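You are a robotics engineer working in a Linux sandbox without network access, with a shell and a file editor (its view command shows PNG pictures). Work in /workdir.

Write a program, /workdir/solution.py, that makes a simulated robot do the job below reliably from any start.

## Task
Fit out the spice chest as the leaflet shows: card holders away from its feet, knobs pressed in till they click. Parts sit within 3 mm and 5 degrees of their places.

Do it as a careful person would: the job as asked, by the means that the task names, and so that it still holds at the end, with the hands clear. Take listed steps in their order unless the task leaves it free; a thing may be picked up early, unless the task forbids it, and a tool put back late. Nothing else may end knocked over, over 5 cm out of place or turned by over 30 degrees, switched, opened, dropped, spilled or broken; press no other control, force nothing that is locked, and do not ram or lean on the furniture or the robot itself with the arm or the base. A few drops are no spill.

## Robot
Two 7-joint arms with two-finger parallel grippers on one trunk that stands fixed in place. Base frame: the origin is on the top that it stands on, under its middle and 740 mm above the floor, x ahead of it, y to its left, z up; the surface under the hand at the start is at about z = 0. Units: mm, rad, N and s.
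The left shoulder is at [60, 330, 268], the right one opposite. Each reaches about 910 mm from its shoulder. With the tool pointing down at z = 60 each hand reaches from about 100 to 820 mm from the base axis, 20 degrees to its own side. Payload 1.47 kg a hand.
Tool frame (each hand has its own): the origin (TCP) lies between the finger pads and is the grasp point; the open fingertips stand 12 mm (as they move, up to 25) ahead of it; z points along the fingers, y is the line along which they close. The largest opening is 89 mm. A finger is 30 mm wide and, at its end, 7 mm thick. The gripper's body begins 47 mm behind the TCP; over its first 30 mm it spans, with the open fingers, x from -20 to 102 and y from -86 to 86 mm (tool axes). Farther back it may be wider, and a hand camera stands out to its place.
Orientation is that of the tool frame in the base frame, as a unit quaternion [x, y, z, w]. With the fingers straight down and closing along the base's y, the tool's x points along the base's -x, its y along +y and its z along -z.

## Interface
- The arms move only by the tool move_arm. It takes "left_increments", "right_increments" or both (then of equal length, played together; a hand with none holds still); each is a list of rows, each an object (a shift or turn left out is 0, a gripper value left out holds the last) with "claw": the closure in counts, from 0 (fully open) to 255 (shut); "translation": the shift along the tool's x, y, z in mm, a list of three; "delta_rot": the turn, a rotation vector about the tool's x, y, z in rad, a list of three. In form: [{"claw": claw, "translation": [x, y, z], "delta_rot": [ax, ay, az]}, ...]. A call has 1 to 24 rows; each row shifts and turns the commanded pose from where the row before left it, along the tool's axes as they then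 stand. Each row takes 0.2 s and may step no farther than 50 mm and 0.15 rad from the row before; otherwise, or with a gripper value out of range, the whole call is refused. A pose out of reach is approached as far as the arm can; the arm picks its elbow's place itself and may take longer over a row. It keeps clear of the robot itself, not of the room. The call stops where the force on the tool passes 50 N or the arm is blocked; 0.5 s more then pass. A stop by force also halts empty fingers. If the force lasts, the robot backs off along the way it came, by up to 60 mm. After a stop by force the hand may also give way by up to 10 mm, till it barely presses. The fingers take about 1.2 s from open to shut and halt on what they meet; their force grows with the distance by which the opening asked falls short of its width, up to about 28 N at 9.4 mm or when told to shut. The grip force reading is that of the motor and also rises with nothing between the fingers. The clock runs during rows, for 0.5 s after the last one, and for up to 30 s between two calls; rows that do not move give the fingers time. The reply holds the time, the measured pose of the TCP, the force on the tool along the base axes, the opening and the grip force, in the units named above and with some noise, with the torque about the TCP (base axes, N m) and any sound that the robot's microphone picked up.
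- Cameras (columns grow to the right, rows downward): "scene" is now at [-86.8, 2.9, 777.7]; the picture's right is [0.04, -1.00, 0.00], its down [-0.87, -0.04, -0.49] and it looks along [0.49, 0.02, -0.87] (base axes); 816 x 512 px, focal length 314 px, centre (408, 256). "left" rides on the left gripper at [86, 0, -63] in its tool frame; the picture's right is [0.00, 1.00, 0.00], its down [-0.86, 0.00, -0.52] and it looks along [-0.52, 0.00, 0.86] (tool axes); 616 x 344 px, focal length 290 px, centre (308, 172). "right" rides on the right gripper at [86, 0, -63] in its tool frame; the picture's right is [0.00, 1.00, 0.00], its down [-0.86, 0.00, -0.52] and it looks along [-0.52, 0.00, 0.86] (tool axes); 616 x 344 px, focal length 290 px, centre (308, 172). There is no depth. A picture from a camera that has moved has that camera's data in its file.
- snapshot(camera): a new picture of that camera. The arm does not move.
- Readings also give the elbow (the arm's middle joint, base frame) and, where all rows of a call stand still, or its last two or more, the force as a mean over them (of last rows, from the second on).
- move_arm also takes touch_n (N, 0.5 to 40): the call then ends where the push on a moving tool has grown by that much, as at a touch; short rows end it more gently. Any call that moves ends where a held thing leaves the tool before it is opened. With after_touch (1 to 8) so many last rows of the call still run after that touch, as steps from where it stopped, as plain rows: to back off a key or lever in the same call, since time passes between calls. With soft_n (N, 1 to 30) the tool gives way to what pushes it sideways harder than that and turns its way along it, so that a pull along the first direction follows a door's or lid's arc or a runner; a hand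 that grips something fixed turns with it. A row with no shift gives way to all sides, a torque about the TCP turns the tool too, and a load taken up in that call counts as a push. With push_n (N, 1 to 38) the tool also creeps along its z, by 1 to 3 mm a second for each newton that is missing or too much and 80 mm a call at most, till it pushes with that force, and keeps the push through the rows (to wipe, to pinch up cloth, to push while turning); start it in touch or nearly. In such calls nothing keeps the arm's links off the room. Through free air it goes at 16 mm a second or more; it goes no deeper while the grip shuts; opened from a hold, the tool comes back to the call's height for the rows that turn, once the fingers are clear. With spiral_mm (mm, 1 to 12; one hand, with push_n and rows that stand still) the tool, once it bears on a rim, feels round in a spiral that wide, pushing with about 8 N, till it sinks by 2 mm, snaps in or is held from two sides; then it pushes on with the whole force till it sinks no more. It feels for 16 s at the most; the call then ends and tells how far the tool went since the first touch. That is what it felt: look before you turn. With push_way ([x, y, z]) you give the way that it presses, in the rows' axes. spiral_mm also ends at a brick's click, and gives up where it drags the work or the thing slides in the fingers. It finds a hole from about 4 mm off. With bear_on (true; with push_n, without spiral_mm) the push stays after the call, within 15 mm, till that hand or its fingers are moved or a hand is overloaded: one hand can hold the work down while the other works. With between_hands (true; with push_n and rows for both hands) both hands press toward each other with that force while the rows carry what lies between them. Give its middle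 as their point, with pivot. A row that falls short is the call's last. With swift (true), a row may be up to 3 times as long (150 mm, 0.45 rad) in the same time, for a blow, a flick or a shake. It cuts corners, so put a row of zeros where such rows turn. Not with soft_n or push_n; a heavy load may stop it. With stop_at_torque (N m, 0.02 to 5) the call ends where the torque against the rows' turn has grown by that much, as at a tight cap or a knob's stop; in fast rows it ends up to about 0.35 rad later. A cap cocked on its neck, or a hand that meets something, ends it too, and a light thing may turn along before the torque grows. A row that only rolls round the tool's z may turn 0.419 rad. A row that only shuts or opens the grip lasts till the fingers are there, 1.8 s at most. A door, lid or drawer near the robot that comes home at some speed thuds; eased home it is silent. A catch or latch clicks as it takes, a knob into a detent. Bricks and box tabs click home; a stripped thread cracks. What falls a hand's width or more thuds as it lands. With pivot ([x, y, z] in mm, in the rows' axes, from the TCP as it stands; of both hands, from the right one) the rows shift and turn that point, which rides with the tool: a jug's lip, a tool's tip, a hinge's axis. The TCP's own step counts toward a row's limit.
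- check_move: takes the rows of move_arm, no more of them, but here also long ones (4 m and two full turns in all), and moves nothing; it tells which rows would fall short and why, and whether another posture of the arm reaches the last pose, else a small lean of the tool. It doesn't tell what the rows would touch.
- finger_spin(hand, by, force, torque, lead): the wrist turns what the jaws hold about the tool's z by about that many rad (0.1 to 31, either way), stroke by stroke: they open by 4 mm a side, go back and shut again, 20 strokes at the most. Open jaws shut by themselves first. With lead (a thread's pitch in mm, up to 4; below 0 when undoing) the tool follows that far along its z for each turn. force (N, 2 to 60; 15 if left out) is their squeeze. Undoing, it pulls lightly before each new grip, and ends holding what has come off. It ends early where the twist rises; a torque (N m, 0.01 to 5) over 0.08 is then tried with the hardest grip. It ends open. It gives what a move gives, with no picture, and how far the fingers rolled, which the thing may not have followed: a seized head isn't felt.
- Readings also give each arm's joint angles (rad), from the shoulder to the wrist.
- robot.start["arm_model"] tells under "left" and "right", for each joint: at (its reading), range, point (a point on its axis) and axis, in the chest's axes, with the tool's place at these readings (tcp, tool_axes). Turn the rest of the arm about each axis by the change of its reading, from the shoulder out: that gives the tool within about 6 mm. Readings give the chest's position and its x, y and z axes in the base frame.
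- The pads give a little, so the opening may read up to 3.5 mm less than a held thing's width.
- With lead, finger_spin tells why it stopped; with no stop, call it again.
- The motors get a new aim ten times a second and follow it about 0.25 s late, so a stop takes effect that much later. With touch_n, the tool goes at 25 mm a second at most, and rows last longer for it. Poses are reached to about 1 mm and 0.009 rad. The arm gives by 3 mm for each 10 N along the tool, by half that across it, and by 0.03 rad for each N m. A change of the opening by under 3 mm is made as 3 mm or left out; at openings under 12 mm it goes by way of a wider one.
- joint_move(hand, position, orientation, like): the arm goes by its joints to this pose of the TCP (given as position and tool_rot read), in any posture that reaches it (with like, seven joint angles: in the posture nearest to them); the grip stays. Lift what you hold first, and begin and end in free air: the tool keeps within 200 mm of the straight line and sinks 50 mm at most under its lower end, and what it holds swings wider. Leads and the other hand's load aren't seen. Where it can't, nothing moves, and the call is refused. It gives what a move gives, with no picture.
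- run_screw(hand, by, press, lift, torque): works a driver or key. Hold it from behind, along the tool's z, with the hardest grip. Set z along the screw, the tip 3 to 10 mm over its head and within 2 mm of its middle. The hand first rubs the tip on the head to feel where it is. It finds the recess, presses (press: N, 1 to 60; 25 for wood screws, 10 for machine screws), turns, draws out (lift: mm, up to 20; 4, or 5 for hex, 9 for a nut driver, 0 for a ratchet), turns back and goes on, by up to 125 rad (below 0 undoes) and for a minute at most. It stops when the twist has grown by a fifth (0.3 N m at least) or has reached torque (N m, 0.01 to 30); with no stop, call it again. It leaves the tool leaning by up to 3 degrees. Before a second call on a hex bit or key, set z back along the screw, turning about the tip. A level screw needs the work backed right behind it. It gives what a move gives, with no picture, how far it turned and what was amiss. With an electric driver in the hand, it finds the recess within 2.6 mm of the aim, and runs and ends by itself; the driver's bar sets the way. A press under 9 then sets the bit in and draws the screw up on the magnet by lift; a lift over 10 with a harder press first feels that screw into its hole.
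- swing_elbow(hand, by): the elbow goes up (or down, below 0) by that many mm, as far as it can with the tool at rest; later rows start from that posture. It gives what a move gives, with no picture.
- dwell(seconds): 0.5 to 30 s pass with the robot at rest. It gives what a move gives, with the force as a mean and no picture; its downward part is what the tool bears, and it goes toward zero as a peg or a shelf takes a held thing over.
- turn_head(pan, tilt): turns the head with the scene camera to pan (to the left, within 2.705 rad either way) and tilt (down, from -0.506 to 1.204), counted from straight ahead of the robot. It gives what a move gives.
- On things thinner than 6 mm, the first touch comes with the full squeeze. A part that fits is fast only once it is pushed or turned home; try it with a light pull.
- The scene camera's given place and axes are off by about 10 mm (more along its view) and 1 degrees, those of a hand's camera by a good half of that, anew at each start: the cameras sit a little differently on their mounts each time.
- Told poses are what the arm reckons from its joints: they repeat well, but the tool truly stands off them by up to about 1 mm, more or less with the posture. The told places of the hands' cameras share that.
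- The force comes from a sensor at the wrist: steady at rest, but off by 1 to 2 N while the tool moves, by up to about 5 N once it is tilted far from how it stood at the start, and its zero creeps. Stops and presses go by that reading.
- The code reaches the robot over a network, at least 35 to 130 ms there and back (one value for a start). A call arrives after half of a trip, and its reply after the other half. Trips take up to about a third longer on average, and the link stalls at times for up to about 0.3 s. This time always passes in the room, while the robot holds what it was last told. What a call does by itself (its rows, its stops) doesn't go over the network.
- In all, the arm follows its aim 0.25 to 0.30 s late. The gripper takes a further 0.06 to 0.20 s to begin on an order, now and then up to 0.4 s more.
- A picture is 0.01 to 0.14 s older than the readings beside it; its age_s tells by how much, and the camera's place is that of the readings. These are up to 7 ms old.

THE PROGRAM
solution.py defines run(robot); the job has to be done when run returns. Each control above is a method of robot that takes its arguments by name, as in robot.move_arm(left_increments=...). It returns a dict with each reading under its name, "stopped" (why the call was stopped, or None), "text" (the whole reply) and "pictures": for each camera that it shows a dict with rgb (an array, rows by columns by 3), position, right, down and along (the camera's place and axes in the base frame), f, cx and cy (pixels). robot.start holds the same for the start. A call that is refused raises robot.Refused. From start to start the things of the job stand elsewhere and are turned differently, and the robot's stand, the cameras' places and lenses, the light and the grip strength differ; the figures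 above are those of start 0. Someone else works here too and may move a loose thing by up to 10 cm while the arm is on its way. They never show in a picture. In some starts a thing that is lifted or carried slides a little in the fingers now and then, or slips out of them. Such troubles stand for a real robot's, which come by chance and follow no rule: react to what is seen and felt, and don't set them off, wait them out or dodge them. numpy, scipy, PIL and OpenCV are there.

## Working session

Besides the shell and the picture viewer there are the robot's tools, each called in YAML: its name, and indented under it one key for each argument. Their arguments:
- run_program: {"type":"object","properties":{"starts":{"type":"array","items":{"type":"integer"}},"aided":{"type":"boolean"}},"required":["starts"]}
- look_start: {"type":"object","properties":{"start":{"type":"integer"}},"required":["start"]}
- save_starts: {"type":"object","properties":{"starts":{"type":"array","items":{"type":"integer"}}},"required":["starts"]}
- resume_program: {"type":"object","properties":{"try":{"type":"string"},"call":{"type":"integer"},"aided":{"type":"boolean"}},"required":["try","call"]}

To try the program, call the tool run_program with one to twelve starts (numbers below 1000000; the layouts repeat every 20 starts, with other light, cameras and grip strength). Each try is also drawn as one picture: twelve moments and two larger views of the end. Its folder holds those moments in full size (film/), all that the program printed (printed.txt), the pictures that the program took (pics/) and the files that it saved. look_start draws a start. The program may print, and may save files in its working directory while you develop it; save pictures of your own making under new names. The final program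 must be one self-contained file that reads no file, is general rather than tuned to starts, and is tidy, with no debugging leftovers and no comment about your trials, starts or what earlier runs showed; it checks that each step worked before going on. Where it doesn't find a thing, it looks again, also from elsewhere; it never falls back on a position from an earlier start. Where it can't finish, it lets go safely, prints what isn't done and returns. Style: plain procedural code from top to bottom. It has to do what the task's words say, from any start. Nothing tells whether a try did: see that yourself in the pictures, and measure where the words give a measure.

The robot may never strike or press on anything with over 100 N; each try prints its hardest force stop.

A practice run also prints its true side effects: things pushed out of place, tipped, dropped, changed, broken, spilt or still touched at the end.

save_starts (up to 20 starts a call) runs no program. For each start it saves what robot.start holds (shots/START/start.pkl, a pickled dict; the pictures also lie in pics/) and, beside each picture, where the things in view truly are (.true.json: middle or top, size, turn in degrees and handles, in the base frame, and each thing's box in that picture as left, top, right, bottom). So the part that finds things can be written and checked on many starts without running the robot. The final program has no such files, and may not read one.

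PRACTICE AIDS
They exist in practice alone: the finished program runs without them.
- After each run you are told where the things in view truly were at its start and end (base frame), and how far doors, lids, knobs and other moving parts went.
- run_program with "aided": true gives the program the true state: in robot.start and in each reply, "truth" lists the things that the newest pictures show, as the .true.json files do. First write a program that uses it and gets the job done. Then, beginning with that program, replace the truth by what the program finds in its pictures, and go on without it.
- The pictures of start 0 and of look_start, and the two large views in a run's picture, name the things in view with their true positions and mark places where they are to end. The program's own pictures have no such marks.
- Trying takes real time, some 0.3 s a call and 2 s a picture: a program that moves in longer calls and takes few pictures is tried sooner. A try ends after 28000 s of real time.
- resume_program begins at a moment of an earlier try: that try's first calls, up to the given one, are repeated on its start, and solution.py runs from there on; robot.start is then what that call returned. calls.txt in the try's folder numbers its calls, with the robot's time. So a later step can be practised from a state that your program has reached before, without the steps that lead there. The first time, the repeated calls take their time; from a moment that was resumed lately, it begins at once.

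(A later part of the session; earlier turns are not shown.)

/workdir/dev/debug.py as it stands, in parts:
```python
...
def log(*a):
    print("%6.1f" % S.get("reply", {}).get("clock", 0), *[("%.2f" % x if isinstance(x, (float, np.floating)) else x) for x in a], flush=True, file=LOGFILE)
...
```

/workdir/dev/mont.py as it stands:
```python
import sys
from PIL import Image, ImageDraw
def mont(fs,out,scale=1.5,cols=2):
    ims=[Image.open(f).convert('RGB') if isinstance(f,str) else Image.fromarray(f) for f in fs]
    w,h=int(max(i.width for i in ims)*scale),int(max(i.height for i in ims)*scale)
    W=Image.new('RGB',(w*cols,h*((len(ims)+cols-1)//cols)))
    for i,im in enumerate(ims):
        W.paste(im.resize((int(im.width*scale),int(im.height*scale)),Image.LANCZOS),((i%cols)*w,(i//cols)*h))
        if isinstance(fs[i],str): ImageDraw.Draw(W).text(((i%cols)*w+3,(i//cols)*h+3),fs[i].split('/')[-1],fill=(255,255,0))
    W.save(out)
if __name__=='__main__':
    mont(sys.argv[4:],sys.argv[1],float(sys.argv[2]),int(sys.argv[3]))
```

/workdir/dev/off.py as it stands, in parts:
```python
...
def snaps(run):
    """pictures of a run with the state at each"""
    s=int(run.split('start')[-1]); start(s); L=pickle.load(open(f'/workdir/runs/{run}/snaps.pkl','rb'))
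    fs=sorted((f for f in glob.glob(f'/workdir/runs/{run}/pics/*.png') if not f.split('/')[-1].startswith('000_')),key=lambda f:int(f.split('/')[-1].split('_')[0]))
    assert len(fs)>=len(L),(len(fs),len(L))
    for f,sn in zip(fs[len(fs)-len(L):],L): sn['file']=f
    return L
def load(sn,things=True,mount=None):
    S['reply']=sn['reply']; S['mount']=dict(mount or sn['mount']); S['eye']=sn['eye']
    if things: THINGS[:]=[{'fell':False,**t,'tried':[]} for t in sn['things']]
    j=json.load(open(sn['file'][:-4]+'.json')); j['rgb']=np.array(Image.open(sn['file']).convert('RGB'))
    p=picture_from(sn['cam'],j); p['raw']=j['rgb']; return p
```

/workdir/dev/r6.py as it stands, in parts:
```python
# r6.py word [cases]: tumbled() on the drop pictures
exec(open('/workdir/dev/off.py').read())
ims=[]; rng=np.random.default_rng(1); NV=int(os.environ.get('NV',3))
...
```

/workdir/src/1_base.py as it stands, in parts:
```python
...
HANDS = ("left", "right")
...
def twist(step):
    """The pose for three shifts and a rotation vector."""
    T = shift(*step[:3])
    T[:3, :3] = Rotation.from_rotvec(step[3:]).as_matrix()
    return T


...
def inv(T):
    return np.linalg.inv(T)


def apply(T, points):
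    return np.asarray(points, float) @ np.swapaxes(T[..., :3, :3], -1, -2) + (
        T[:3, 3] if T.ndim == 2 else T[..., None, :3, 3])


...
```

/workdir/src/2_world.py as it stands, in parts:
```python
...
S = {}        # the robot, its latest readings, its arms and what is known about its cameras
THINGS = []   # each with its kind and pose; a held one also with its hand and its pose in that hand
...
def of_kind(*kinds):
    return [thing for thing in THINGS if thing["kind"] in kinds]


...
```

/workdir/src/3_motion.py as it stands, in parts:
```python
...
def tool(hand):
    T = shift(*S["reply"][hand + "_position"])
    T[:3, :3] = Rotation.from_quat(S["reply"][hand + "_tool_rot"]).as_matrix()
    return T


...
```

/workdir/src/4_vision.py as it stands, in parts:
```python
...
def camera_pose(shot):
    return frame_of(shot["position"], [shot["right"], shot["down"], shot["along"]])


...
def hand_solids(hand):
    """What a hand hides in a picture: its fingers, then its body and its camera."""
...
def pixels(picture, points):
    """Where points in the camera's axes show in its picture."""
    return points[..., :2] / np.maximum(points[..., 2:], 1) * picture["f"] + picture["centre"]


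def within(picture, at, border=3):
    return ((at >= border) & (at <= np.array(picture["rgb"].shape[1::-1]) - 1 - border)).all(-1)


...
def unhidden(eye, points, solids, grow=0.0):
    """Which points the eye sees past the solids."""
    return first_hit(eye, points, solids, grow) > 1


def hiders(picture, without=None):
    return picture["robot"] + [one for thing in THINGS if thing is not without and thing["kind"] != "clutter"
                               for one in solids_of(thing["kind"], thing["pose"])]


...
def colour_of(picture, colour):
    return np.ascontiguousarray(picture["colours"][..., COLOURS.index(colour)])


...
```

View /workdir/pics/a.png

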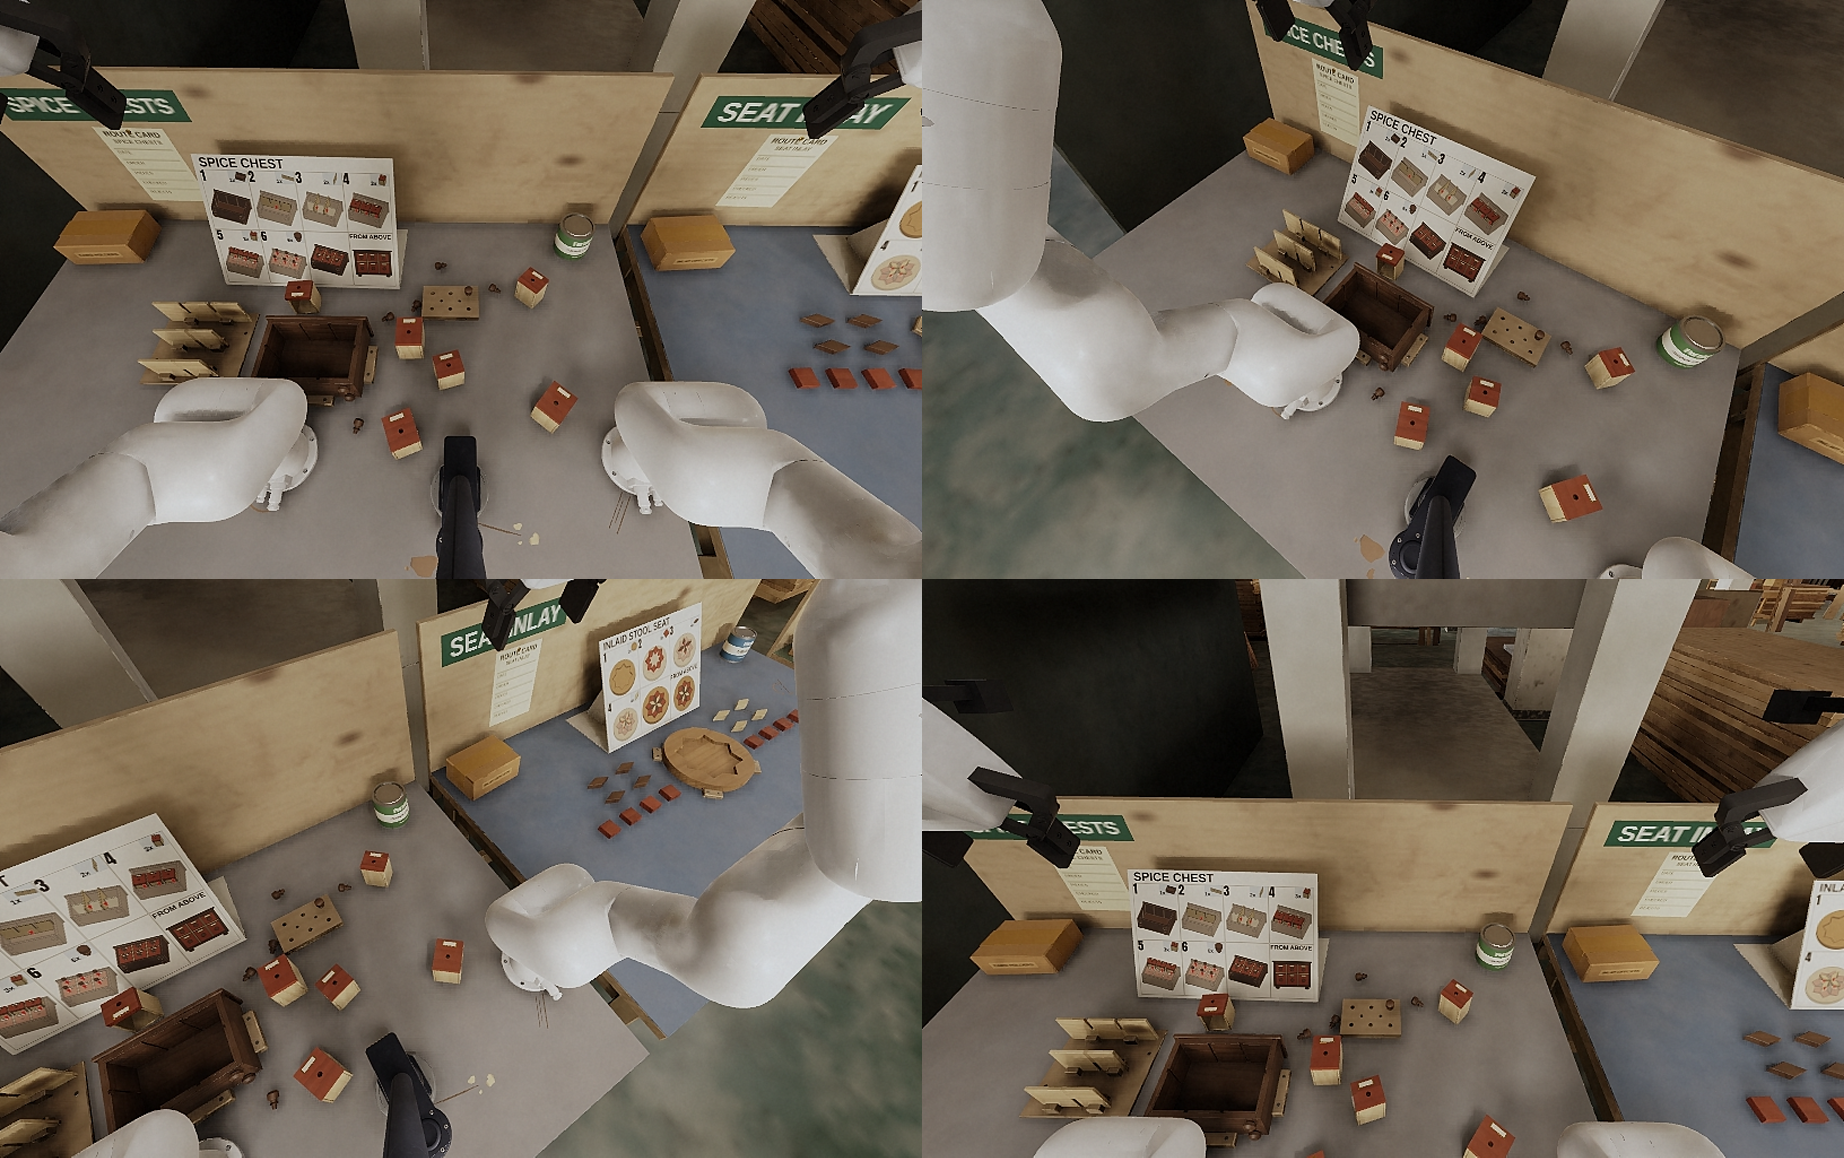

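```bash
cd /workdir && grep -n "fixture\|TROUBLE\|STOP\|PLAN\|DONE\|failed\|refused\|posture" runs/026_start23/log.txt | cut -c1-210
```

```text
1:   8.3 fixture chest 0.84 1.00 (array([406.74,  27.42,  -0.  ]), np.float64(0.7))
2:   8.3 fixture back board 0.52 0.30 (array([416.64, 566.57,  -0.  ]), np.float64(-0.1))
3:   8.3 fixture leaflet 0.45 1.00 (array([470.73, 283.36,  -0.  ]), np.float64(12.5))
4:   8.3 fixture rack 0.81 0.91 (array([143.92,  68.92,  -0.  ]), np.float64(0.4))
5:   8.3 fixture block 0.92 1.00 (array([680.57, 186.46,  -0.  ]), np.float64(0.6))
6:  13.3 fixture leaflet 0.50 0.84 (array([364.35, 245.22,  -0.  ]), np.float64(-0.4))
19:  75.0 fixture back board 0.52 0.30 (array([403.87, 584.13,  -0.  ]), np.float64(-0.4))
20:  75.0 fixture leaflet 0.46 0.91 (array([404.01, 312.3 ,  -0.  ]), np.float64(0.2))
21:  75.0 fixture rack 0.82 0.89 (array([134.8 ,  79.99,   0.  ]), np.float64(0.0))
22:  75.0 fixture block 0.93 1.00 (array([676.7 , 197.07,   0.  ]), np.float64(0.1))
23:  75.0 fixture leaflet 0.46 0.89 (array([394.8 , 311.77,  -0.  ]), np.float64(1.0))
24:  75.0 fixture leaflet 0.44 1.00 (array([444.05, 278.06,  -0.  ]), np.float64(9.3))
32:  95.0 PLAN long divider right True 1.20 [135.15 144.86  80.  ] [-0.  0.  1.] -> [400.1   48.37  80.  ] [-0. -0.  1.] lean 15 width 6.00
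44: 146.6 DONE long divider
45: 150.8 PLAN short divider right True 0.52 [134.84  14.75  80.  ] [ 0. -0.  1.] -> [370.12  40.3   80.  ] [-0.  0.  1.] lean 0 width 6.00
57: 198.9 DONE short divider
58: 203.7 PLAN short divider right True 0.58 [134.56  79.65  80.  ] [ 0. -0.  1.] -> [430.12  40.44  80.  ] [-0.  0.  1.] lean 0 width 6.00
62: 228.3    STOP: stopped (left hand): the arm was blocked; the commanded pose is now the measured one
63: 228.3    view failed
73: 261.5 DONE short divider
75: 273.6 PLAN deep drawer left True 0.45 [623.04  26.09  74.  ] [-0. -0.  1.] -> [340.18  14.23  80.  ] [-0. -0.  1.] lean 0 width 53.00
86: 318.6 DONE deep drawer
88: 329.9 PLAN deep drawer left False 5.98 [878.43 170.53  74.  ] [ 0. -0.  1.] -> [ 400. -200.   74.] [0. 0. 1.] lean 30 width 53.00
94: 372.1 PLAN deep drawer left True 0.45 [ 399.37 -200.49   74.  ] [-0. -0.  1.] -> [400.17  14.37  80.  ] [-0. -0.  1.] lean 0 width 53.00
105: 422.9 DONE deep drawer
109: 460.9 PLAN deep drawer left False 4.69 [725.81  11.47  74.  ] [ 0. -0.  1.] -> [ 400. -200.   74.] [0. 0. 1.] lean 15 width 61.00
115: 501.9 PLAN deep drawer left True 0.45 [ 398.8  -200.53   74.  ] [ 0. -0.  1.] -> [460.17  14.51  80.  ] [-0. -0.  1.] lean 0 width 53.00
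126: 545.9 DONE deep drawer
128: 555.0 PLAN shallow drawer right True 0.45 [298.08 157.02  74.  ] [ 0. -0.  1.] -> [340.04  74.23  80.  ] [-0. -0.  1.] lean 0 width 53.00
139: 593.6 DONE shallow drawer
141: 602.3 PLAN shallow drawer left True 0.91 [710.47  91.06  74.  ] [-0. -0.  1.] -> [400.04  74.37  80.  ] [-0. -0.  1.] lean 0 width 53.00
152: 640.5 DONE shallow drawer
154: 650.0 PLAN shallow drawer left True 1.20 [790.32 219.46  74.  ] [-0.  0.  1.] -> [460.04  74.51  80.  ] [-0. -0.  1.] lean 15 width 53.00
165: 688.8 DONE shallow drawer
189: 714.7 PLAN knob right True 1.18 [714.94 -51.18   6.85] [-0.97 -0.    0.24] -> [400.18  10.37  80.  ] [-0. -0.  1.] lean 38 width 19.00
204: 757.4 DONE knob
206: 767.4 PLAN knob left False 4.54 [585.98 124.26   6.85] [-0.97  0.    0.24] -> [ 388.24 -206.79    6.85] [-0.97  0.    0.24] lean 0 width 19.00
213: 823.2 PLAN knob left True 1.09 [ 387.91 -205.91    6.85] [-0.97 -0.    0.24] -> [400.05  70.37  80.  ] [-0. -0.  1.] lean 38 width 19.00
230: 872.4 DONE knob
232: 881.9 PLAN knob right True 1.09 [634.25 -34.27   6.85] [-0.97 -0.    0.24] -> [340.18  10.23  80.  ] [-0. -0.  1.] lean 38 width 19.00
250: 932.2 DONE knob
251: 936.9 TROUBLE no way to handle the knob where it lies
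253: 946.0 PLAN knob left True 1.09 [608.2  -82.51   6.85] [-0.97  0.    0.24] -> [340.05  70.23  80.  ] [-0. -0.  1.] lean 38 width 19.00
268: 990.5 DONE knob
270: 999.8 PLAN knob left False 8.82 [856.14  66.17   6.85] [-0.97  0.    0.24] -> [ 413.58 -200.      6.85] [-0.97  0.    0.24] lean 45 width 23.46
274:1014.7 TROUBLE the fingers did not get hold of the knob
276:1028.3 PLAN knob left True 1.32 [771.6  273.93   6.85] [-0.97  0.    0.24] -> [460.18  10.51  80.  ] [-0. -0.  1.] lean 38 width 19.00
277:1030.8    STOP: stopped (left hand): the arm was blocked; the commanded pose is now the measured one
278:1030.8 TROUBLE the left arm met something
279:1046.3    STOP: stopped (right hand): the force on the tool passed its limit at 50 N (the readings are from after the stop); the commanded pose is
280:1046.3    view failed
282:1078.3    STOP: stopped (right hand): the force on the tool passed its limit at 50 N (the readings are from after the stop); the commanded pose is
283:1078.3    view failed
287:1111.4    STOP: stopped (left hand): the force on the tool passed its limit at 55 N (the readings are from after the stop); the commanded pose is 
288:1111.4    view failed
289:1112.7    STOP: stopped (left hand): the force on the tool passed its limit at 50 N (the readings are from after the stop); the commanded pose is 
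290:1112.7    view failed
291:1113.7    STOP: stopped (left hand): the force on the tool passed its limit at 61 N (the readings are from after the stop); the commanded pose is 
292:1113.7    view failed
293:1115.4    STOP: stopped (left hand): the force on the tool passed its limit at 53 N (the readings are from after the stop); the commanded pose is 
294:1115.4    view failed
295:1115.4 TROUBLE no way to handle the knob where it lies
301:1125.5    STOP: stopped (left hand): the force on the tool passed its limit at 62 N (the readings are from after the stop); the commanded pose is 
302:1125.5    view failed
303:1132.5    STOP: stopped (right hand): the force on the tool passed its limit at 50 N (the readings are from after the stop); the commanded pose is
304:1132.5    view failed
305:1134.4    STOP: stopped (right hand): the force on the tool passed its limit at 55 N (the readings are from after the stop); the commanded pose is
306:1134.4    view failed
307:1140.2    STOP: stopped (right hand): the force on the tool passed its limit at 56 N (the readings are from after the stop); the commanded pose is
308:1140.2    view failed
309:1140.2 PLAN knob left False 5.66 [244.33 423.45   6.85] [-0.97  0.    0.24] -> [ 388.24 -206.79    6.85] [-0.97  0.    0.24] lean 30 width 19.00
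310:1149.1    STOP: stopped (left hand): the force on the tool passed its limit at 50 N (the readings are from after the stop); the commanded pose is 
311:1149.1 TROUBLE the left arm met something
312:1161.9    STOP: stopped (right hand): the force on the tool passed its limit at 50 N (the readings are from after the stop); the commanded pose is
313:1161.9    view failed
315:1177.0    STOP: stopped (left hand): the force on the tool passed its limit at 61 N (the readings are from after the stop); the commanded pose is 
316:1177.0    view failed
317:1187.7    STOP: stopped (right hand): the force on the tool passed its limit at 50 N (the readings are from after the stop); the commanded pose is
318:1187.7    view failed
320:1212.8    STOP: stopped (right hand): the force on the tool passed its limit at 50 N (the readings are from after the stop); the commanded pose is
321:1212.8    view failed
322:1213.9    STOP: stopped (right hand): the force on the tool passed its limit at 62 N (the readings are from after the stop); the commanded pose is
323:1213.9    view failed
324:1215.5    STOP: stopped (right hand): the force on the tool passed its limit at 50 N (the readings are from after the stop); the commanded pose is
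325:1215.5    view failed
328:1230.3 PLAN knob left False 8.89 [855.45  59.37   6.85] [-0.97  0.    0.24] -> [ 411.76 -193.21    6.85] [-0.97  0.    0.24] lean 53 width 19.00
334:1271.9 PLAN knob left True 1.09 [ 411.12 -196.18    6.85] [-0.97  0.    0.24] -> [460.18  10.51  80.  ] [-0. -0.  1.] lean 38 width 19.00
350:1319.3 DONE knob
352:1328.5 PLAN knob left True 4.11 [771.57 274.48   6.85] [-0.97 -0.    0.24] -> [460.05  70.51  80.  ] [-0.  0.  1.] lean 38 width 19.00
353:1332.1    STOP: stopped (left hand): the arm was blocked (forearm on something outside); the commanded pose is now the measured one
354:1332.1 TROUBLE the left arm met something
356:1341.9    STOP: stopped (left hand): the force on the tool passed its limit at 50 N (the readings are from after the stop); the commanded pose is 
357:1341.9    view failed
358:1342.9    STOP: stopped (left hand): the force on the tool passed its limit at 59 N (the readings are from after the stop); the commanded pose is 
359:1342.9    view failed
360:1344.4    STOP: stopped (left hand): the force on the tool passed its limit at 50 N (the readings are from after the stop); the commanded pose is 
361:1344.4    view failed
362:1346.2    STOP: stopped (left hand): the force on the tool passed its limit at 54 N (the readings are from after the stop); the commanded pose is 
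363:1346.2    view failed
364:1346.2 PLAN knob right False 5.53 [309.06 427.92   6.85] [-0.97  0.    0.24] -> [ 406.79 -211.76    6.85] [-0.97  0.    0.24] lean 30 width 19.00
365:1353.7    STOP: stopped (right hand): the force on the tool passed its limit at 50 N (the readings are from after the stop); the commanded pose is
366:1353.7 TROUBLE the right arm met something
368:1363.3 PLAN knob left False 4.79 [771.83 274.48   6.85] [-0.97 -0.    0.24] -> [ 388.24 -206.79    6.85] [-0.97  0.    0.24] lean 15 width 19.00
372:1381.2    STOP: stopped in row 2 (left hand): the arm was blocked; the commanded pose is now the measured one
376:1417.8 PLAN knob left True 1.09 [ 392.75 -203.52    6.85] [-0.97  0.    0.24] -> [460.05  70.51  80.  ] [-0.  0.  1.] lean 38 width 19.00
392:1461.0 DONE knob
```

```bash
cd /workdir && grep -n "fixture" runs/026_start34/log.txt | cut -c1-200; tail -42 runs/026_start34/log.txt | cut -c1-200; grep -B3 -A3 "TROUBLE" runs/026_start20/log.txt | cut -c1-200
```

```text
1:   8.8 fixture chest 0.74 1.00 (array([436.79, 179.39,  -0.  ]), np.float64(44.9))
2:   8.8 fixture back board 0.53 0.67 (array([ 730.81, -119.78,    0.  ]), np.float64(-135.3))
3:   8.8 fixture leaflet 0.67 1.00 (array([643.83, 103.6 ,  -0.  ]), np.float64(-130.4))
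4:   8.8 fixture rack 0.75 0.90 (array([641.15, 335.58,   0.  ]), np.float64(45.4))
5:   8.8 fixture block 0.87 1.00 (array([ 354.17, -122.95,   -0.  ]), np.float64(45.9))
17:  64.8 fixture back board 0.56 0.66 (array([ 710.94, -151.45,   -0.  ]), np.float64(-134.3))
18:  64.8 fixture leaflet 0.67 1.00 (array([660.28,  99.83,  -0.  ]), np.float64(-128.7))
19:  64.8 fixture rack 0.77 0.96 (array([667.1 , 341.61,  -0.  ]), np.float64(-135.2))
20:  64.8 fixture block 0.87 1.00 (array([ 367.79, -122.24,    0.  ]), np.float64(-135.0))
 942.6    table at -2.48 [-0.2 -0.2  0.3]
 944.6    gripped 18.40 [-0.26 -0.32 -0.38]
 951.6    chest 0.74 [-0.45  0.65  0.05] [-0.19 -0.06 -0.03]
 951.6    held knob 0.76 0.90 [ 0.82 -0.35 -0.58] [ 0.16  0.7  -0.12]
 951.6    room 5.72 short 2.50
 955.6    peck 0 at -1.22 [-0.2 -0.3 -0.4] False
 955.6    seated [-0.2 -0.3 -0.4] 18.40 short 2.50
 964.7    touch 0.52 True
 965.5    press [ 0.73 -0.36  0.42] [-0.82  0.63  4.04]
 966.2    press [ 1.03 -0.26  0.22] [-1.72  0.63  9.34]
 967.0    press [ 1.43 -0.46 -0.08] [-1.72  0.83 12.44]
 967.8    HEARD snap
 967.8    press [ 1.13 -0.46 -0.88] [-2.82  2.33 15.64]
 971.0 DONE knob
 975.1    gone knob 0.56 1.00 [1014.27  325.38    6.85]
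 975.1    part? knob 0.56 [1045.   282.5   10. ] [1054.82  289.34    6.85] [-0.97  0.    0.24]
 975.1    part? knob 0.57 [1005.   322.5   10. ] [1013.24  324.79    6.85] [-0.97  0.    0.24]
 975.1 TROUBLE no way to handle the knob where it lies
 983.2    part? knob 0.59 [1015.  315.   10.] [1012.09  315.99    6.85] [-0.97  0.    0.24]
 983.2 TROUBLE no way to handle the knob where it lies
 991.3    part? knob 0.60 [1022.5  307.5   10. ] [1009.92  331.75    6.85] [-0.97 -0.    0.24]
 991.3    part? knob 0.62 [1007.5  322.5   10. ] [1013.28  324.66    6.85] [-0.97  0.    0.24]
 991.3    part? knob 0.56 [1040.   287.5   10. ] [1043.66  292.11    6.85] [-0.97  0.    0.24]
 991.3 TROUBLE no way to handle the knob where it lies
1001.4    part? knob 0.56 [1045.  285.   10.] [1066.65  280.72    6.85] [-0.97 -0.    0.24]
1001.4    part? knob 0.59 [1012.5  315.    10. ] [1013.73  318.19    6.85] [-0.97  0.    0.24]
1001.4 TROUBLE no way to handle the knob where it lies
1009.6    gone knob 0.51 0.70 [1077.89  268.37    6.85]
1009.6    part? knob 0.58 [1035.   292.5   10. ] [1037.56  296.86    6.85] [-0.97  0.    0.24]
1009.6    part? knob 0.60 [1005.  325.   10.] [1012.57  324.84    6.85] [-0.97 -0.    0.24]
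1017.1    part? knob 0.55 [1042.5  285.    10. ] [1053.99  288.37    6.85] [-0.97  0.    0.24]
1017.1    part? knob 0.60 [1010.   317.5   10. ] [1014.02  325.18    6.85] [-0.97  0.    0.24]
1017.1    part? knob 0.61 [482.5 207.5  90. ] [495.49 222.83  86.85] [-0.97  0.    0.24]
1017.1    part? knob 0.61 [440.  167.5  90. ] [443.06 170.96  86.85] [-0.97  0.    0.24]
1017.1    part? knob 0.56 [437.5 147.5  90. ] [438.25 165.09  86.85] [-0.97  0.    0.24]
1017.1    part? knob 0.60 [422.5 150.   90. ] [410.96 139.09  86.85] [-0.97  0.    0.24]
1017.1    part? knob 0.60 [400. 130.  90.] [407.46 145.21  86.85] [-0.97 -0.    0.24]
1089.9    part? knob 0.70 [492.5  70.   10. ] [502.6   76.1    6.85] [-0.97  0.    0.24]
1107.0 inspect knob -> knob 0.63 [502.92  75.82   6.85] [-0.97 -0.    0.24] -159
1110.1 inspect knob -> knob 0.61 [502.91  75.68   6.85] [-0.97  0.    0.24] -160
1116.5 inspect knob -> knob 0.65 [502.91  75.68   6.85] [-0.97  0.    0.24] -160
1251.9 STOPPED no knob could be brought into its place
 618.8    gripped 18.40 [ 0.5  -0.79 -0.39]
 621.9    STOP: stopped (right hand): the held thing left the tool; the commanded pose is now the measured one
 621.9    HEARD thud
 621.9 TROUBLE the knob slipped out of the fingers
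 629.1    part? knob 0.79 [ 422.5 -152.5   10. ] [ 432.21 -157.65    6.85] [-0.97 -0.    0.24]
 629.1    part? knob 0.62 [992.5 337.5  10. ] [1016.95  338.61    6.85] [-0.97  0.    0.24]
 629.1    part? knob 0.81 [ 410. -185.   10.] [ 423.   -186.81    6.85] [-0.97  0.    0.24]
--
 702.1 inspect knob -> knob 0.57 [ 423.84 -148.53    6.85] [-0.97 -0.    0.24] -128
 711.9 inspect knob -> knob 0.64 [ 411.33 -178.39   22.  ] [ 0.  0. -1.] -101
 722.1 inspect knob -> knob 0.66 [ 411.33 -178.39   22.  ] [ 0.  0. -1.] -101
 722.1 TROUBLE no way to handle the knob where it lies
 736.3 inspect knob -> knob 0.81 [534.13  88.31   6.85] [-0.97  0.    0.24] 18
 736.3 PLAN knob left True 1.07 [534.13  88.31   6.85] [-0.97  0.    0.24] -> [474.66 162.23  80.  ] [ 0. -0.  1.] lean 38 width 19.00
 745.6    before grip knob 0.82 1.00 [ 0.56  0.31 -0.15] 0.97
--
 846.2 inspect knob -> knob 0.55 [ 404.47 -183.86    6.85] [-0.97 -0.    0.24] 33
 849.0 inspect knob -> knob 0.80 [ 413.39 -158.14    6.85] [-0.97 -0.    0.24] 27
 858.5 inspect knob -> knob 0.79 [ 413.39 -158.14    6.85] [-0.97 -0.    0.24] 27
 858.5 TROUBLE no way to handle the knob where it lies
 866.1    part? knob 0.58 [992.5 337.5  10. ] [1020.47  339.14    6.85] [-0.97 -0.    0.24]
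 879.4 inspect knob -> knob 0.61 [468.78  51.87  22.  ] [ 0. -0. -1.] 164
 883.1 inspect knob -> knob 0.64 [463.27  65.31   6.85] [-0.97  0.    0.24] -66
--
 955.8    part? knob 0.60 [992.5 337.5  10. ] [1018.32  338.69    6.85] [-0.97  0.    0.24]
 955.8    part? knob 0.56 [1035.   337.5   10. ] [1004.29  338.97    6.85] [-0.97 -0.    0.24]
 968.5 inspect knob -> knob 0.87 [ 413.85 -156.78    6.85] [-0.97 -0.    0.24] 27
 968.5 TROUBLE no way to handle the knob where it lies
 978.8    part? knob 0.60 [1045.   282.5   10. ] [1041.53  288.81    6.85] [-0.97  0.    0.24]
 978.8    part? knob 0.63 [1015.   312.5   10. ] [1001.54  334.92    6.85] [-0.97  0.    0.24]
 992.6 inspect knob -> knob 0.80 [ 418.39 -168.91    6.85] [-0.97  0.    0.24] -122
```

```bash
cd /workdir && cat > /tmp/c2.py <<'EOF'
exec(open('/workdir/dev/off.py').read())
ims=[]
for run,ts in (('026_start34',(1089.9,1107,1110.1,1116.5)),('026_start20',(702.1,711.9,846.2,858.5,879.4,883.1))):
    L=snaps(run)
    for t in ts:
        sn=min(L,key=lambda s:abs(s['reply']['clock']-t)); p=load(sn); ims.append(cv2.resize(p['raw'],None,fx=1,fy=1)); print(run,L.index(sn) if 0 else [i for i,s in enumerate(L) if s is sn],sn['cam'])
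mont(ims,'/workdir/pics/a.png',1,3)
EOF
python3 /tmp/c2.py
```

```text
026_start34 [90] left
026_start34 [91] right
026_start34 [92] right
026_start34 [93] right
026_start20 [59] right
026_start20 [60] left
026_start20 [73] right
026_start20 [75] left
026_start20 [77] right
026_start20 [78] right
```

View /workdir/pics/a.png

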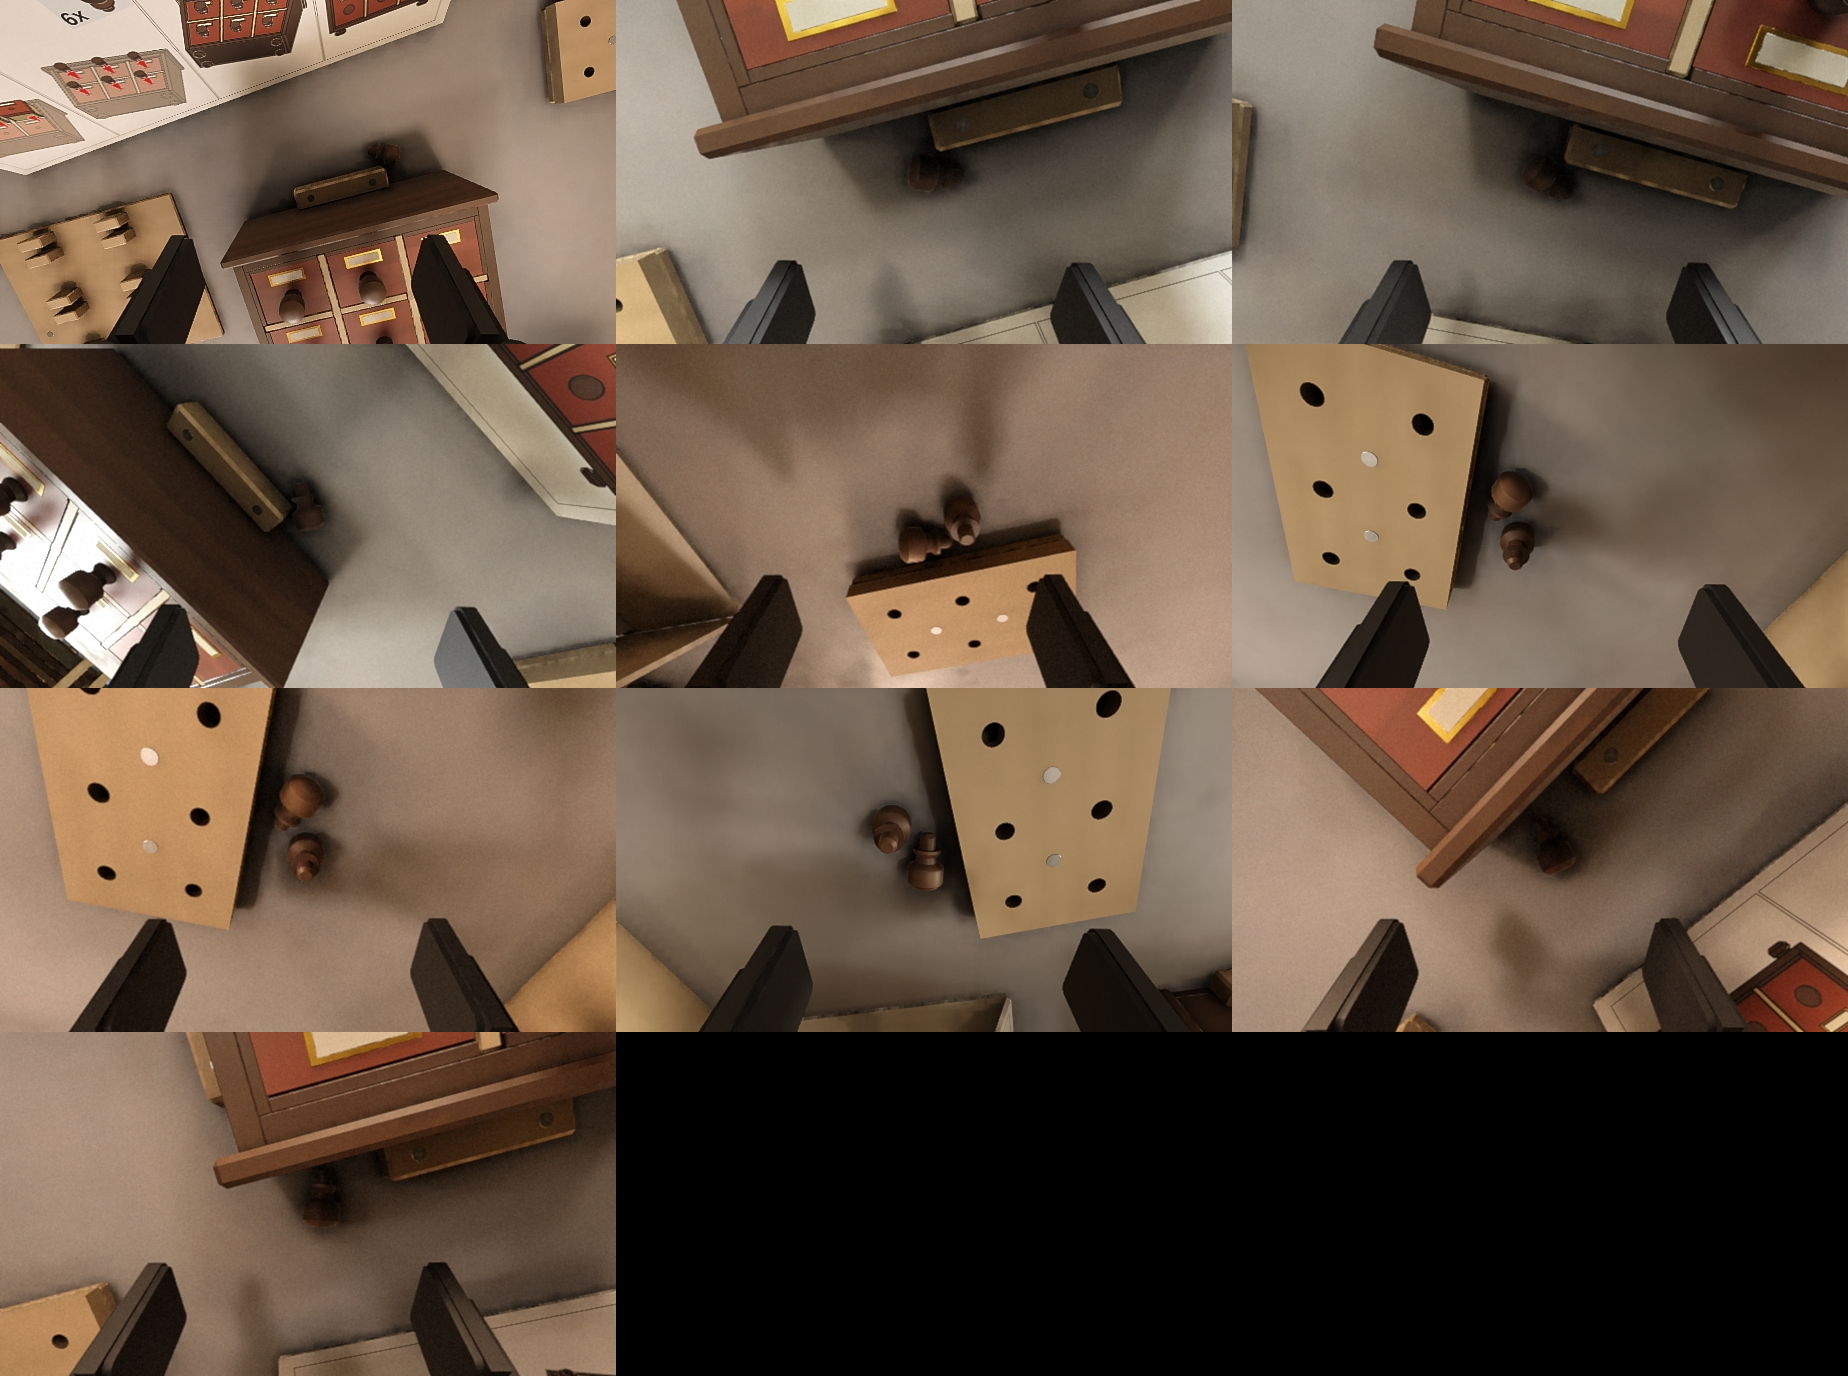

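```bash
cd /workdir && cat > /tmp/c2.py <<'EOF'
exec(open('/workdir/dev/off.py').read())
ims=[]
for run,idx,P in (('026_start34',(90,91,92,93),(496,73,8)),('026_start20',(77,78),(465,59,8))):
    L=snaps(run)
    for i in idx:
        p=load(L[i]); at=pixels(p,apply(inv(p['pose']),P)).astype(int); sl=np.s_[at[1]-40:at[1]+40,at[0]-40:at[0]+40]
        big=lambda a: cv2.resize(np.uint8(np.clip(a,0,255)),None,fx=4,fy=4,interpolation=cv2.INTER_NEAREST)
        g=lambda a: np.dstack([a*255]*3)
        print(p['raw'][at[1],at[0]],p['raw'][at[1]+25,at[0]+25])
        ims+=[big(255*(p['raw'][sl]/110.)**.7),big(g(colour_of(p,'brown')[sl])),big(g((p['slopes']@[1,0,1])[sl]))]
mont(ims,'/workdir/pics/a.png',1,6)
EOF
python3 /tmp/c2.py
```

```text
[22 12  6] [16 11  5]
[21 13  7] [86 76 66]
[25 16 13] [43 40 34]
[34 23 15] [67 58 47]
[9 5 2] [45 32 19]
[25 13  8] [38 24 15]
```

View /workdir/pics/a.png

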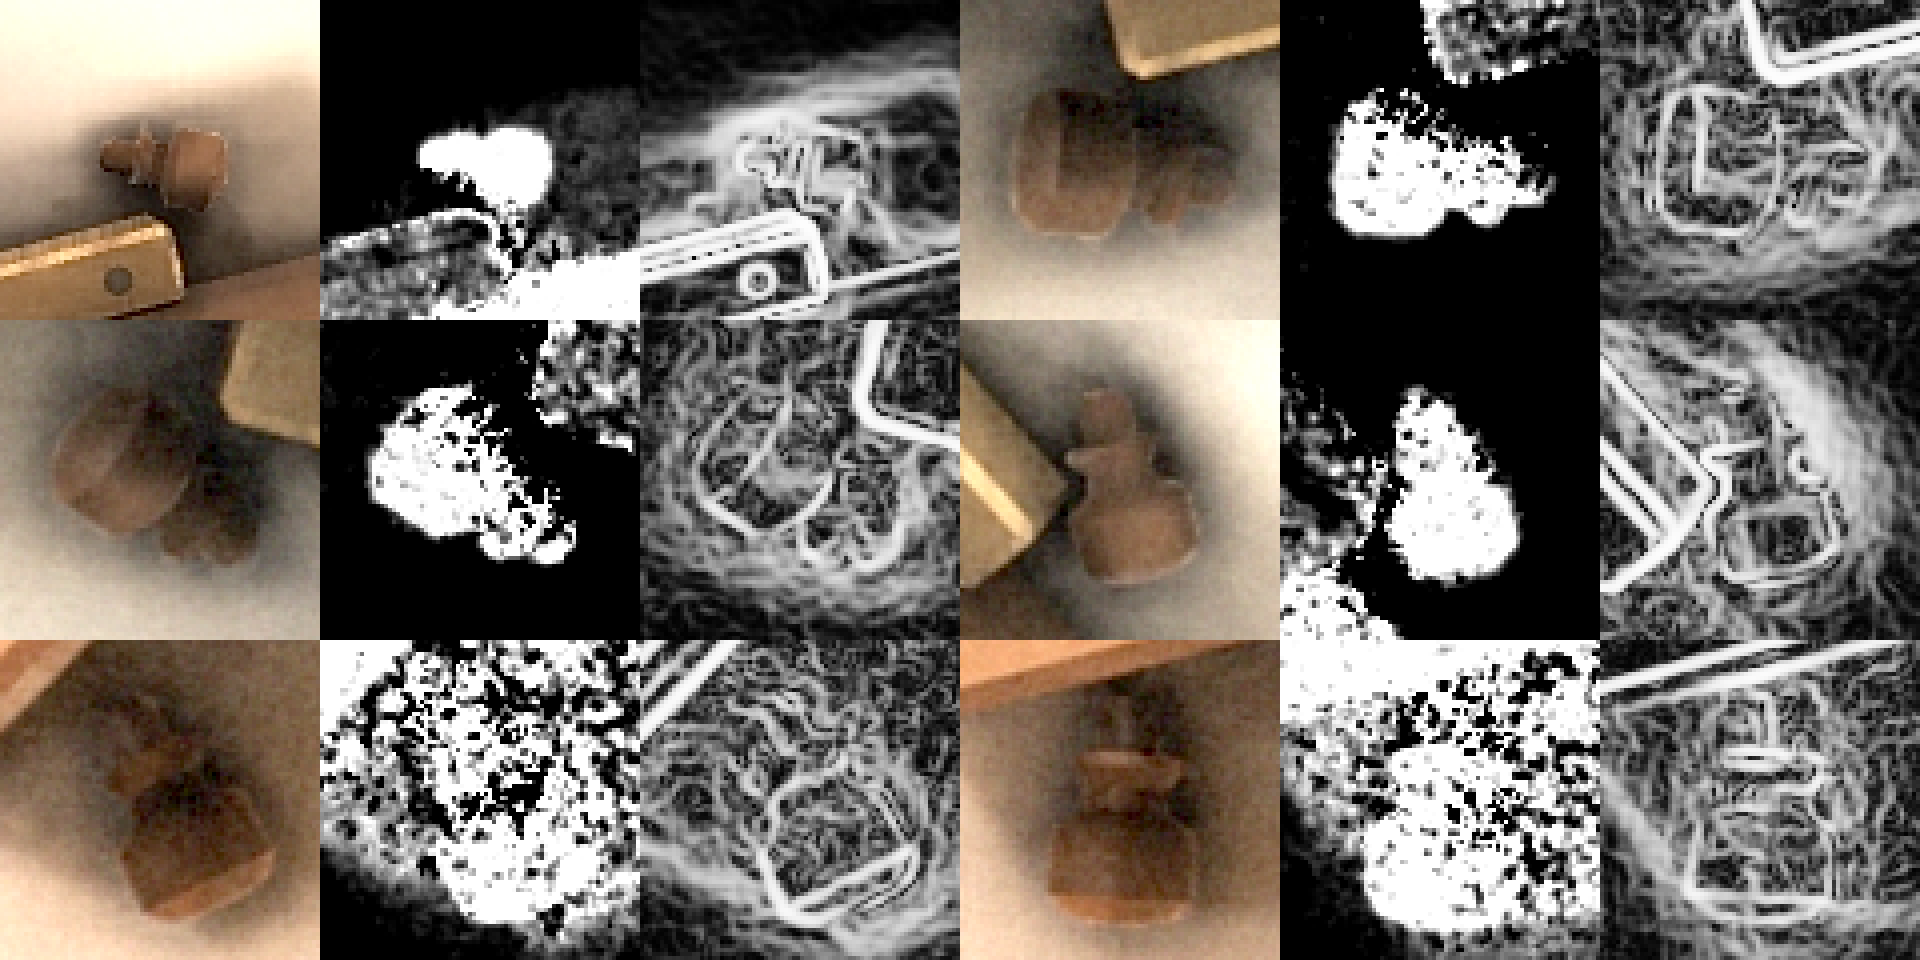

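```bash
cd /workdir && cat > /tmp/c3.py <<'EOF'
exec(open('/workdir/dev/off.py').read())
def raw(sn):
    S['reply']=sn['reply']; S['mount']=dict(sn['mount']); S['eye']=sn['eye']; THINGS[:]=[{'fell':False,**t,'tried':[]} for t in sn['things']]
    j=json.load(open(sn['file'][:-4]+'.json')); rgb=cv2.GaussianBlur(np.array(Image.open(sn['file']).convert('RGB'),np.float32),(0,0),.7); cam=sn['cam']
    told=tool(cam)@S['eye'][cam] if cam in HANDS else camera_pose(j)
    return {'pose':told@twist(S['mount'][cam]),'f':j['f'],'centre':np.array([j['cx'],j['cy']]),'rgb':rgb,'robot':hand_solids(cam)[:4] if cam in HANDS else []}
for run in sorted(os.path.basename(d) for d in glob.glob('/workdir/runs/02[56]_*')):
    L=snaps(run); out={}
    for sn in L[8::2]:
        p=raw(sn)
        if not of_kind('chest'): continue
        C=of_kind('chest')[0]['pose']; g=apply(C,np.array(list(itertools.product(range(-400,500,12),range(-300,200,12),[0.]))))
        at=pixels(p,apply(inv(p['pose']),g)); ok=within(p,at); g=g[ok]; at=at[ok]
        ok=unhidden(p['pose'][:3,3],g,hiders(p),8.); 
        if ok.sum()<60: continue
        c=p['rgb'][at[ok,1].astype(int),at[ok,0].astype(int)]
        rgb=p['rgb']; value=rgb.mean(2); warm, yellow = np.log((rgb[..., 0] + 4) / (rgb[..., 1] + 4)), np.log((rgb[..., 1] + 4) / (rgb[..., 2] + 4))
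        grey = (np.abs(warm - 0.04) < 0.14) & (np.abs(yellow - 0.04) < 0.14) & (value > 60) & (value < 200)
        cast = [np.median(np.r_[part[grey][::5], np.full(500, usual)]) for part, usual in ((warm, 0.09), (yellow, 0.1), (value, 130))]
        out.setdefault(sn['cam'],[]).append([np.median(np.log((c[:,0]+4)/(c[:,1]+4))),np.median(np.log((c[:,1]+4)/(c[:,2]+4))),np.median(c.mean(1))]+cast)
    for cam,v in sorted(out.items()):
        v=np.array(v); print(run[4:],cam[0],len(v),'warm %.2f(%.2f..%.2f) yel %.2f(%.2f..%.2f) val %.0f(%.0f..%.0f)'%tuple(x for k in range(3) for x in (np.median(v[:,k]),v[:,k].min(),v[:,k].max())),' est %.2f %.2f %.0f'%tuple(np.median(v[:,3:],0)))
EOF
python3 /tmp/c3.py
```

```text
start11 l 32 warm 0.08(0.04..0.10) yel 0.08(0.05..0.11) val 144(94..187)  est 0.08 0.09 146
start11 r 25 warm 0.12(0.11..0.15) yel 0.11(0.10..0.14) val 146(110..163)  est 0.12 0.10 143
start11 s 10 warm 0.08(0.08..0.09) yel 0.12(0.12..0.14) val 132(119..132)  est 0.08 0.12 133
start13 l 16 warm 0.08(0.07..0.12) yel 0.08(0.06..0.14) val 152(87..175)  est 0.08 0.08 148
start13 r 8 warm 0.11(0.10..0.13) yel 0.11(0.07..0.13) val 152(132..166)  est 0.11 0.11 151
start13 s 13 warm 0.08(0.07..0.09) yel 0.11(0.10..0.12) val 109(103..110)  est 0.06 0.10 113
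start14 l 27 warm 0.09(0.07..0.10) yel 0.11(0.09..0.13) val 138(113..168)  est 0.09 0.12 138
start14 r 5 warm 0.10(0.09..0.11) yel 0.14(0.12..0.15) val 153(142..162)  est 0.10 0.13 153
start14 s 26 warm 0.07(0.07..0.07) yel 0.11(0.11..0.11) val 135(131..135)  est 0.06 0.11 132
start15 l 16 warm 0.08(0.08..0.11) yel 0.06(0.04..0.09) val 133(97..150)  est 0.09 0.06 126
start15 r 5 warm 0.11(0.10..0.12) yel 0.09(0.08..0.10) val 124(119..133)  est 0.11 0.10 116
start15 s 15 warm 0.10(0.10..0.11) yel 0.04(0.04..0.05) val 116(113..117)  est 0.10 0.05 120
start16 l 10 warm 0.06(0.05..0.08) yel 0.07(0.06..0.09) val 143(94..161)  est 0.06 0.07 141
start16 r 17 warm 0.08(0.08..0.10) yel 0.07(0.06..0.09) val 135(111..155)  est 0.08 0.07 138
start16 s 16 warm 0.09(0.09..0.10) yel 0.08(0.08..0.09) val 132(122..134)  est 0.08 0.08 124
start17 l 20 warm 0.09(0.08..0.10) yel 0.14(0.12..0.16) val 144(112..167)  est 0.09 0.13 147
start17 r 8 warm 0.07(0.06..0.08) yel 0.11(0.10..0.13) val 132(116..153)  est 0.07 0.11 137
start17 s 17 warm 0.08(0.08..0.08) yel 0.10(0.10..0.10) val 138(131..139)  est 0.08 0.10 134
start19 l 17 warm 0.11(0.09..0.14) yel 0.09(0.07..0.14) val 164(113..181)  est 0.11 0.10 160
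start19 r 25 warm 0.08(0.07..0.11) yel 0.10(0.08..0.14) val 149(120..175)  est 0.08 0.10 145
start19 s 14 warm 0.12(0.12..0.13) yel 0.11(0.11..0.12) val 145(138..146)  est 0.11 0.10 143
start2 l 29 warm 0.08(0.07..0.10) yel 0.06(0.05..0.08) val 164(121..198)  est 0.08 0.07 159
start2 r 14 warm 0.12(0.10..0.16) yel 0.08(0.07..0.13) val 142(97..176)  est 0.12 0.09 148
start2 s 11 warm 0.08(0.08..0.09) yel 0.06(0.06..0.07) val 143(130..144)  est 0.07 0.09 125
start5 l 17 warm 0.16(0.15..0.18) yel 0.14(0.12..0.16) val 114(75..132)  est 0.16 0.13 120
start5 r 12 warm 0.08(0.06..0.09) yel 0.13(0.12..0.16) val 109(88..128)  est 0.08 0.13 113
start5 s 20 warm 0.09(0.09..0.10) yel 0.14(0.14..0.15) val 111(102..113)  est 0.08 0.13 121
start7 l 19 warm 0.07(0.06..0.09) yel 0.12(0.11..0.15) val 130(107..152)  est 0.07 0.12 132
start7 r 13 warm 0.08(0.08..0.11) yel 0.12(0.11..0.16) val 119(68..142)  est 0.08 0.12 123
start7 s 13 warm 0.10(0.09..0.10) yel 0.14(0.14..0.16) val 112(107..119)  est 0.08 0.13 123
start20 l 22 warm 0.09(0.08..0.13) yel 0.10(0.08..0.15) val 134(97..163)  est 0.09 0.11 133
start20 r 9 warm 0.17(0.16..0.20) yel 0.16(0.14..0.18) val 143(105..159)  est 0.17 0.15 148
start20 s 10 warm 0.09(0.09..0.11) yel 0.11(0.11..0.12) val 129(119..130)  est 0.09 0.11 130
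start21 l 19 warm 0.07(0.06..0.12) yel 0.09(0.07..0.14) val 131(84..144)  est 0.08 0.10 130
start21 r 7 warm 0.10(0.09..0.11) yel 0.09(0.09..0.11) val 127(111..144)  est 0.10 0.10 125
start21 s 14 warm 0.11(0.10..0.11) yel 0.11(0.11..0.12) val 121(113..122)  est 0.09 0.12 124
start23 l 19 warm 0.03(0.01..0.04) yel 0.10(0.09..0.13) val 168(133..187)  est 0.03 0.11 168
start23 r 15 warm 0.08(0.08..0.10) yel 0.11(0.10..0.14) val 147(108..170)  est 0.08 0.11 150
start23 s 19 warm 0.12(0.11..0.12) yel 0.13(0.13..0.13) val 163(155..165)  est 0.11 0.13 157
start24 l 18 warm 0.08(0.06..0.09) yel 0.09(0.07..0.11) val 145(113..168)  est 0.08 0.10 138
start24 r 9 warm 0.06(0.05..0.07) yel 0.11(0.08..0.11) val 142(128..146)  est 0.06 0.11 140
start24 s 14 warm 0.06(0.06..0.07) yel 0.11(0.11..0.12) val 115(104..117)  est 0.05 0.11 119
start28 l 11 warm 0.11(0.10..0.14) yel 0.13(0.12..0.16) val 136(83..156)  est 0.11 0.13 130
start28 r 11 warm 0.05(0.04..0.08) yel 0.11(0.10..0.14) val 116(82..130)  est 0.05 0.11 113
start28 s 14 warm 0.16(0.16..0.17) yel 0.17(0.17..0.18) val 133(123..134)  est 0.14 0.15 141
start29 l 16 warm 0.02(0.01..0.06) yel 0.10(0.08..0.16) val 124(75..151)  est 0.03 0.11 132
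start29 r 14 warm 0.06(0.05..0.07) yel 0.10(0.07..0.13) val 130(91..148)  est 0.06 0.10 131
start29 s 17 warm 0.09(0.08..0.09) yel 0.11(0.11..0.12) val 142(136..146)  est 0.08 0.11 144
start30 l 5 warm 0.15(0.15..0.15) yel 0.10(0.10..0.10) val 167(150..173)  est 0.15 0.11 163
start30 r 16 warm 0.13(0.11..0.17) yel 0.08(0.07..0.14) val 128(70..164)  est 0.12 0.09 127
start30 s 7 warm 0.11(0.11..0.11) yel 0.07(0.07..0.08) val 137(133..137)  est 0.09 0.09 126
start32 l 18 warm 0.08(0.08..0.11) yel 0.10(0.08..0.13) val 143(99..155)  est 0.08 0.10 140
start32 r 12 warm 0.12(0.12..0.14) yel 0.12(0.12..0.14) val 129(98..141)  est 0.12 0.12 130
start32 s 13 warm 0.11(0.10..0.11) yel 0.11(0.11..0.12) val 114(111..118)  est 0.09 0.10 117
start34 l 21 warm 0.13(0.12..0.15) yel 0.11(0.10..0.15) val 145(124..173)  est 0.13 0.12 141
start34 r 8 warm 0.06(0.05..0.08) yel 0.09(0.07..0.11) val 151(110..176)  est 0.06 0.09 149
start34 s 16 warm 0.10(0.10..0.10) yel 0.11(0.10..0.11) val 143(138..145)  est 0.09 0.10 141
start38 l 22 warm 0.07(0.06..0.13) yel 0.09(0.07..0.19) val 145(62..167)  est 0.07 0.09 143
start38 r 12 warm 0.14(0.13..0.16) yel 0.13(0.11..0.16) val 129(99..145)  est 0.14 0.13 129
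start38 s 11 warm 0.07(0.07..0.08) yel 0.08(0.08..0.09) val 131(123..131)  est 0.06 0.08 132
```

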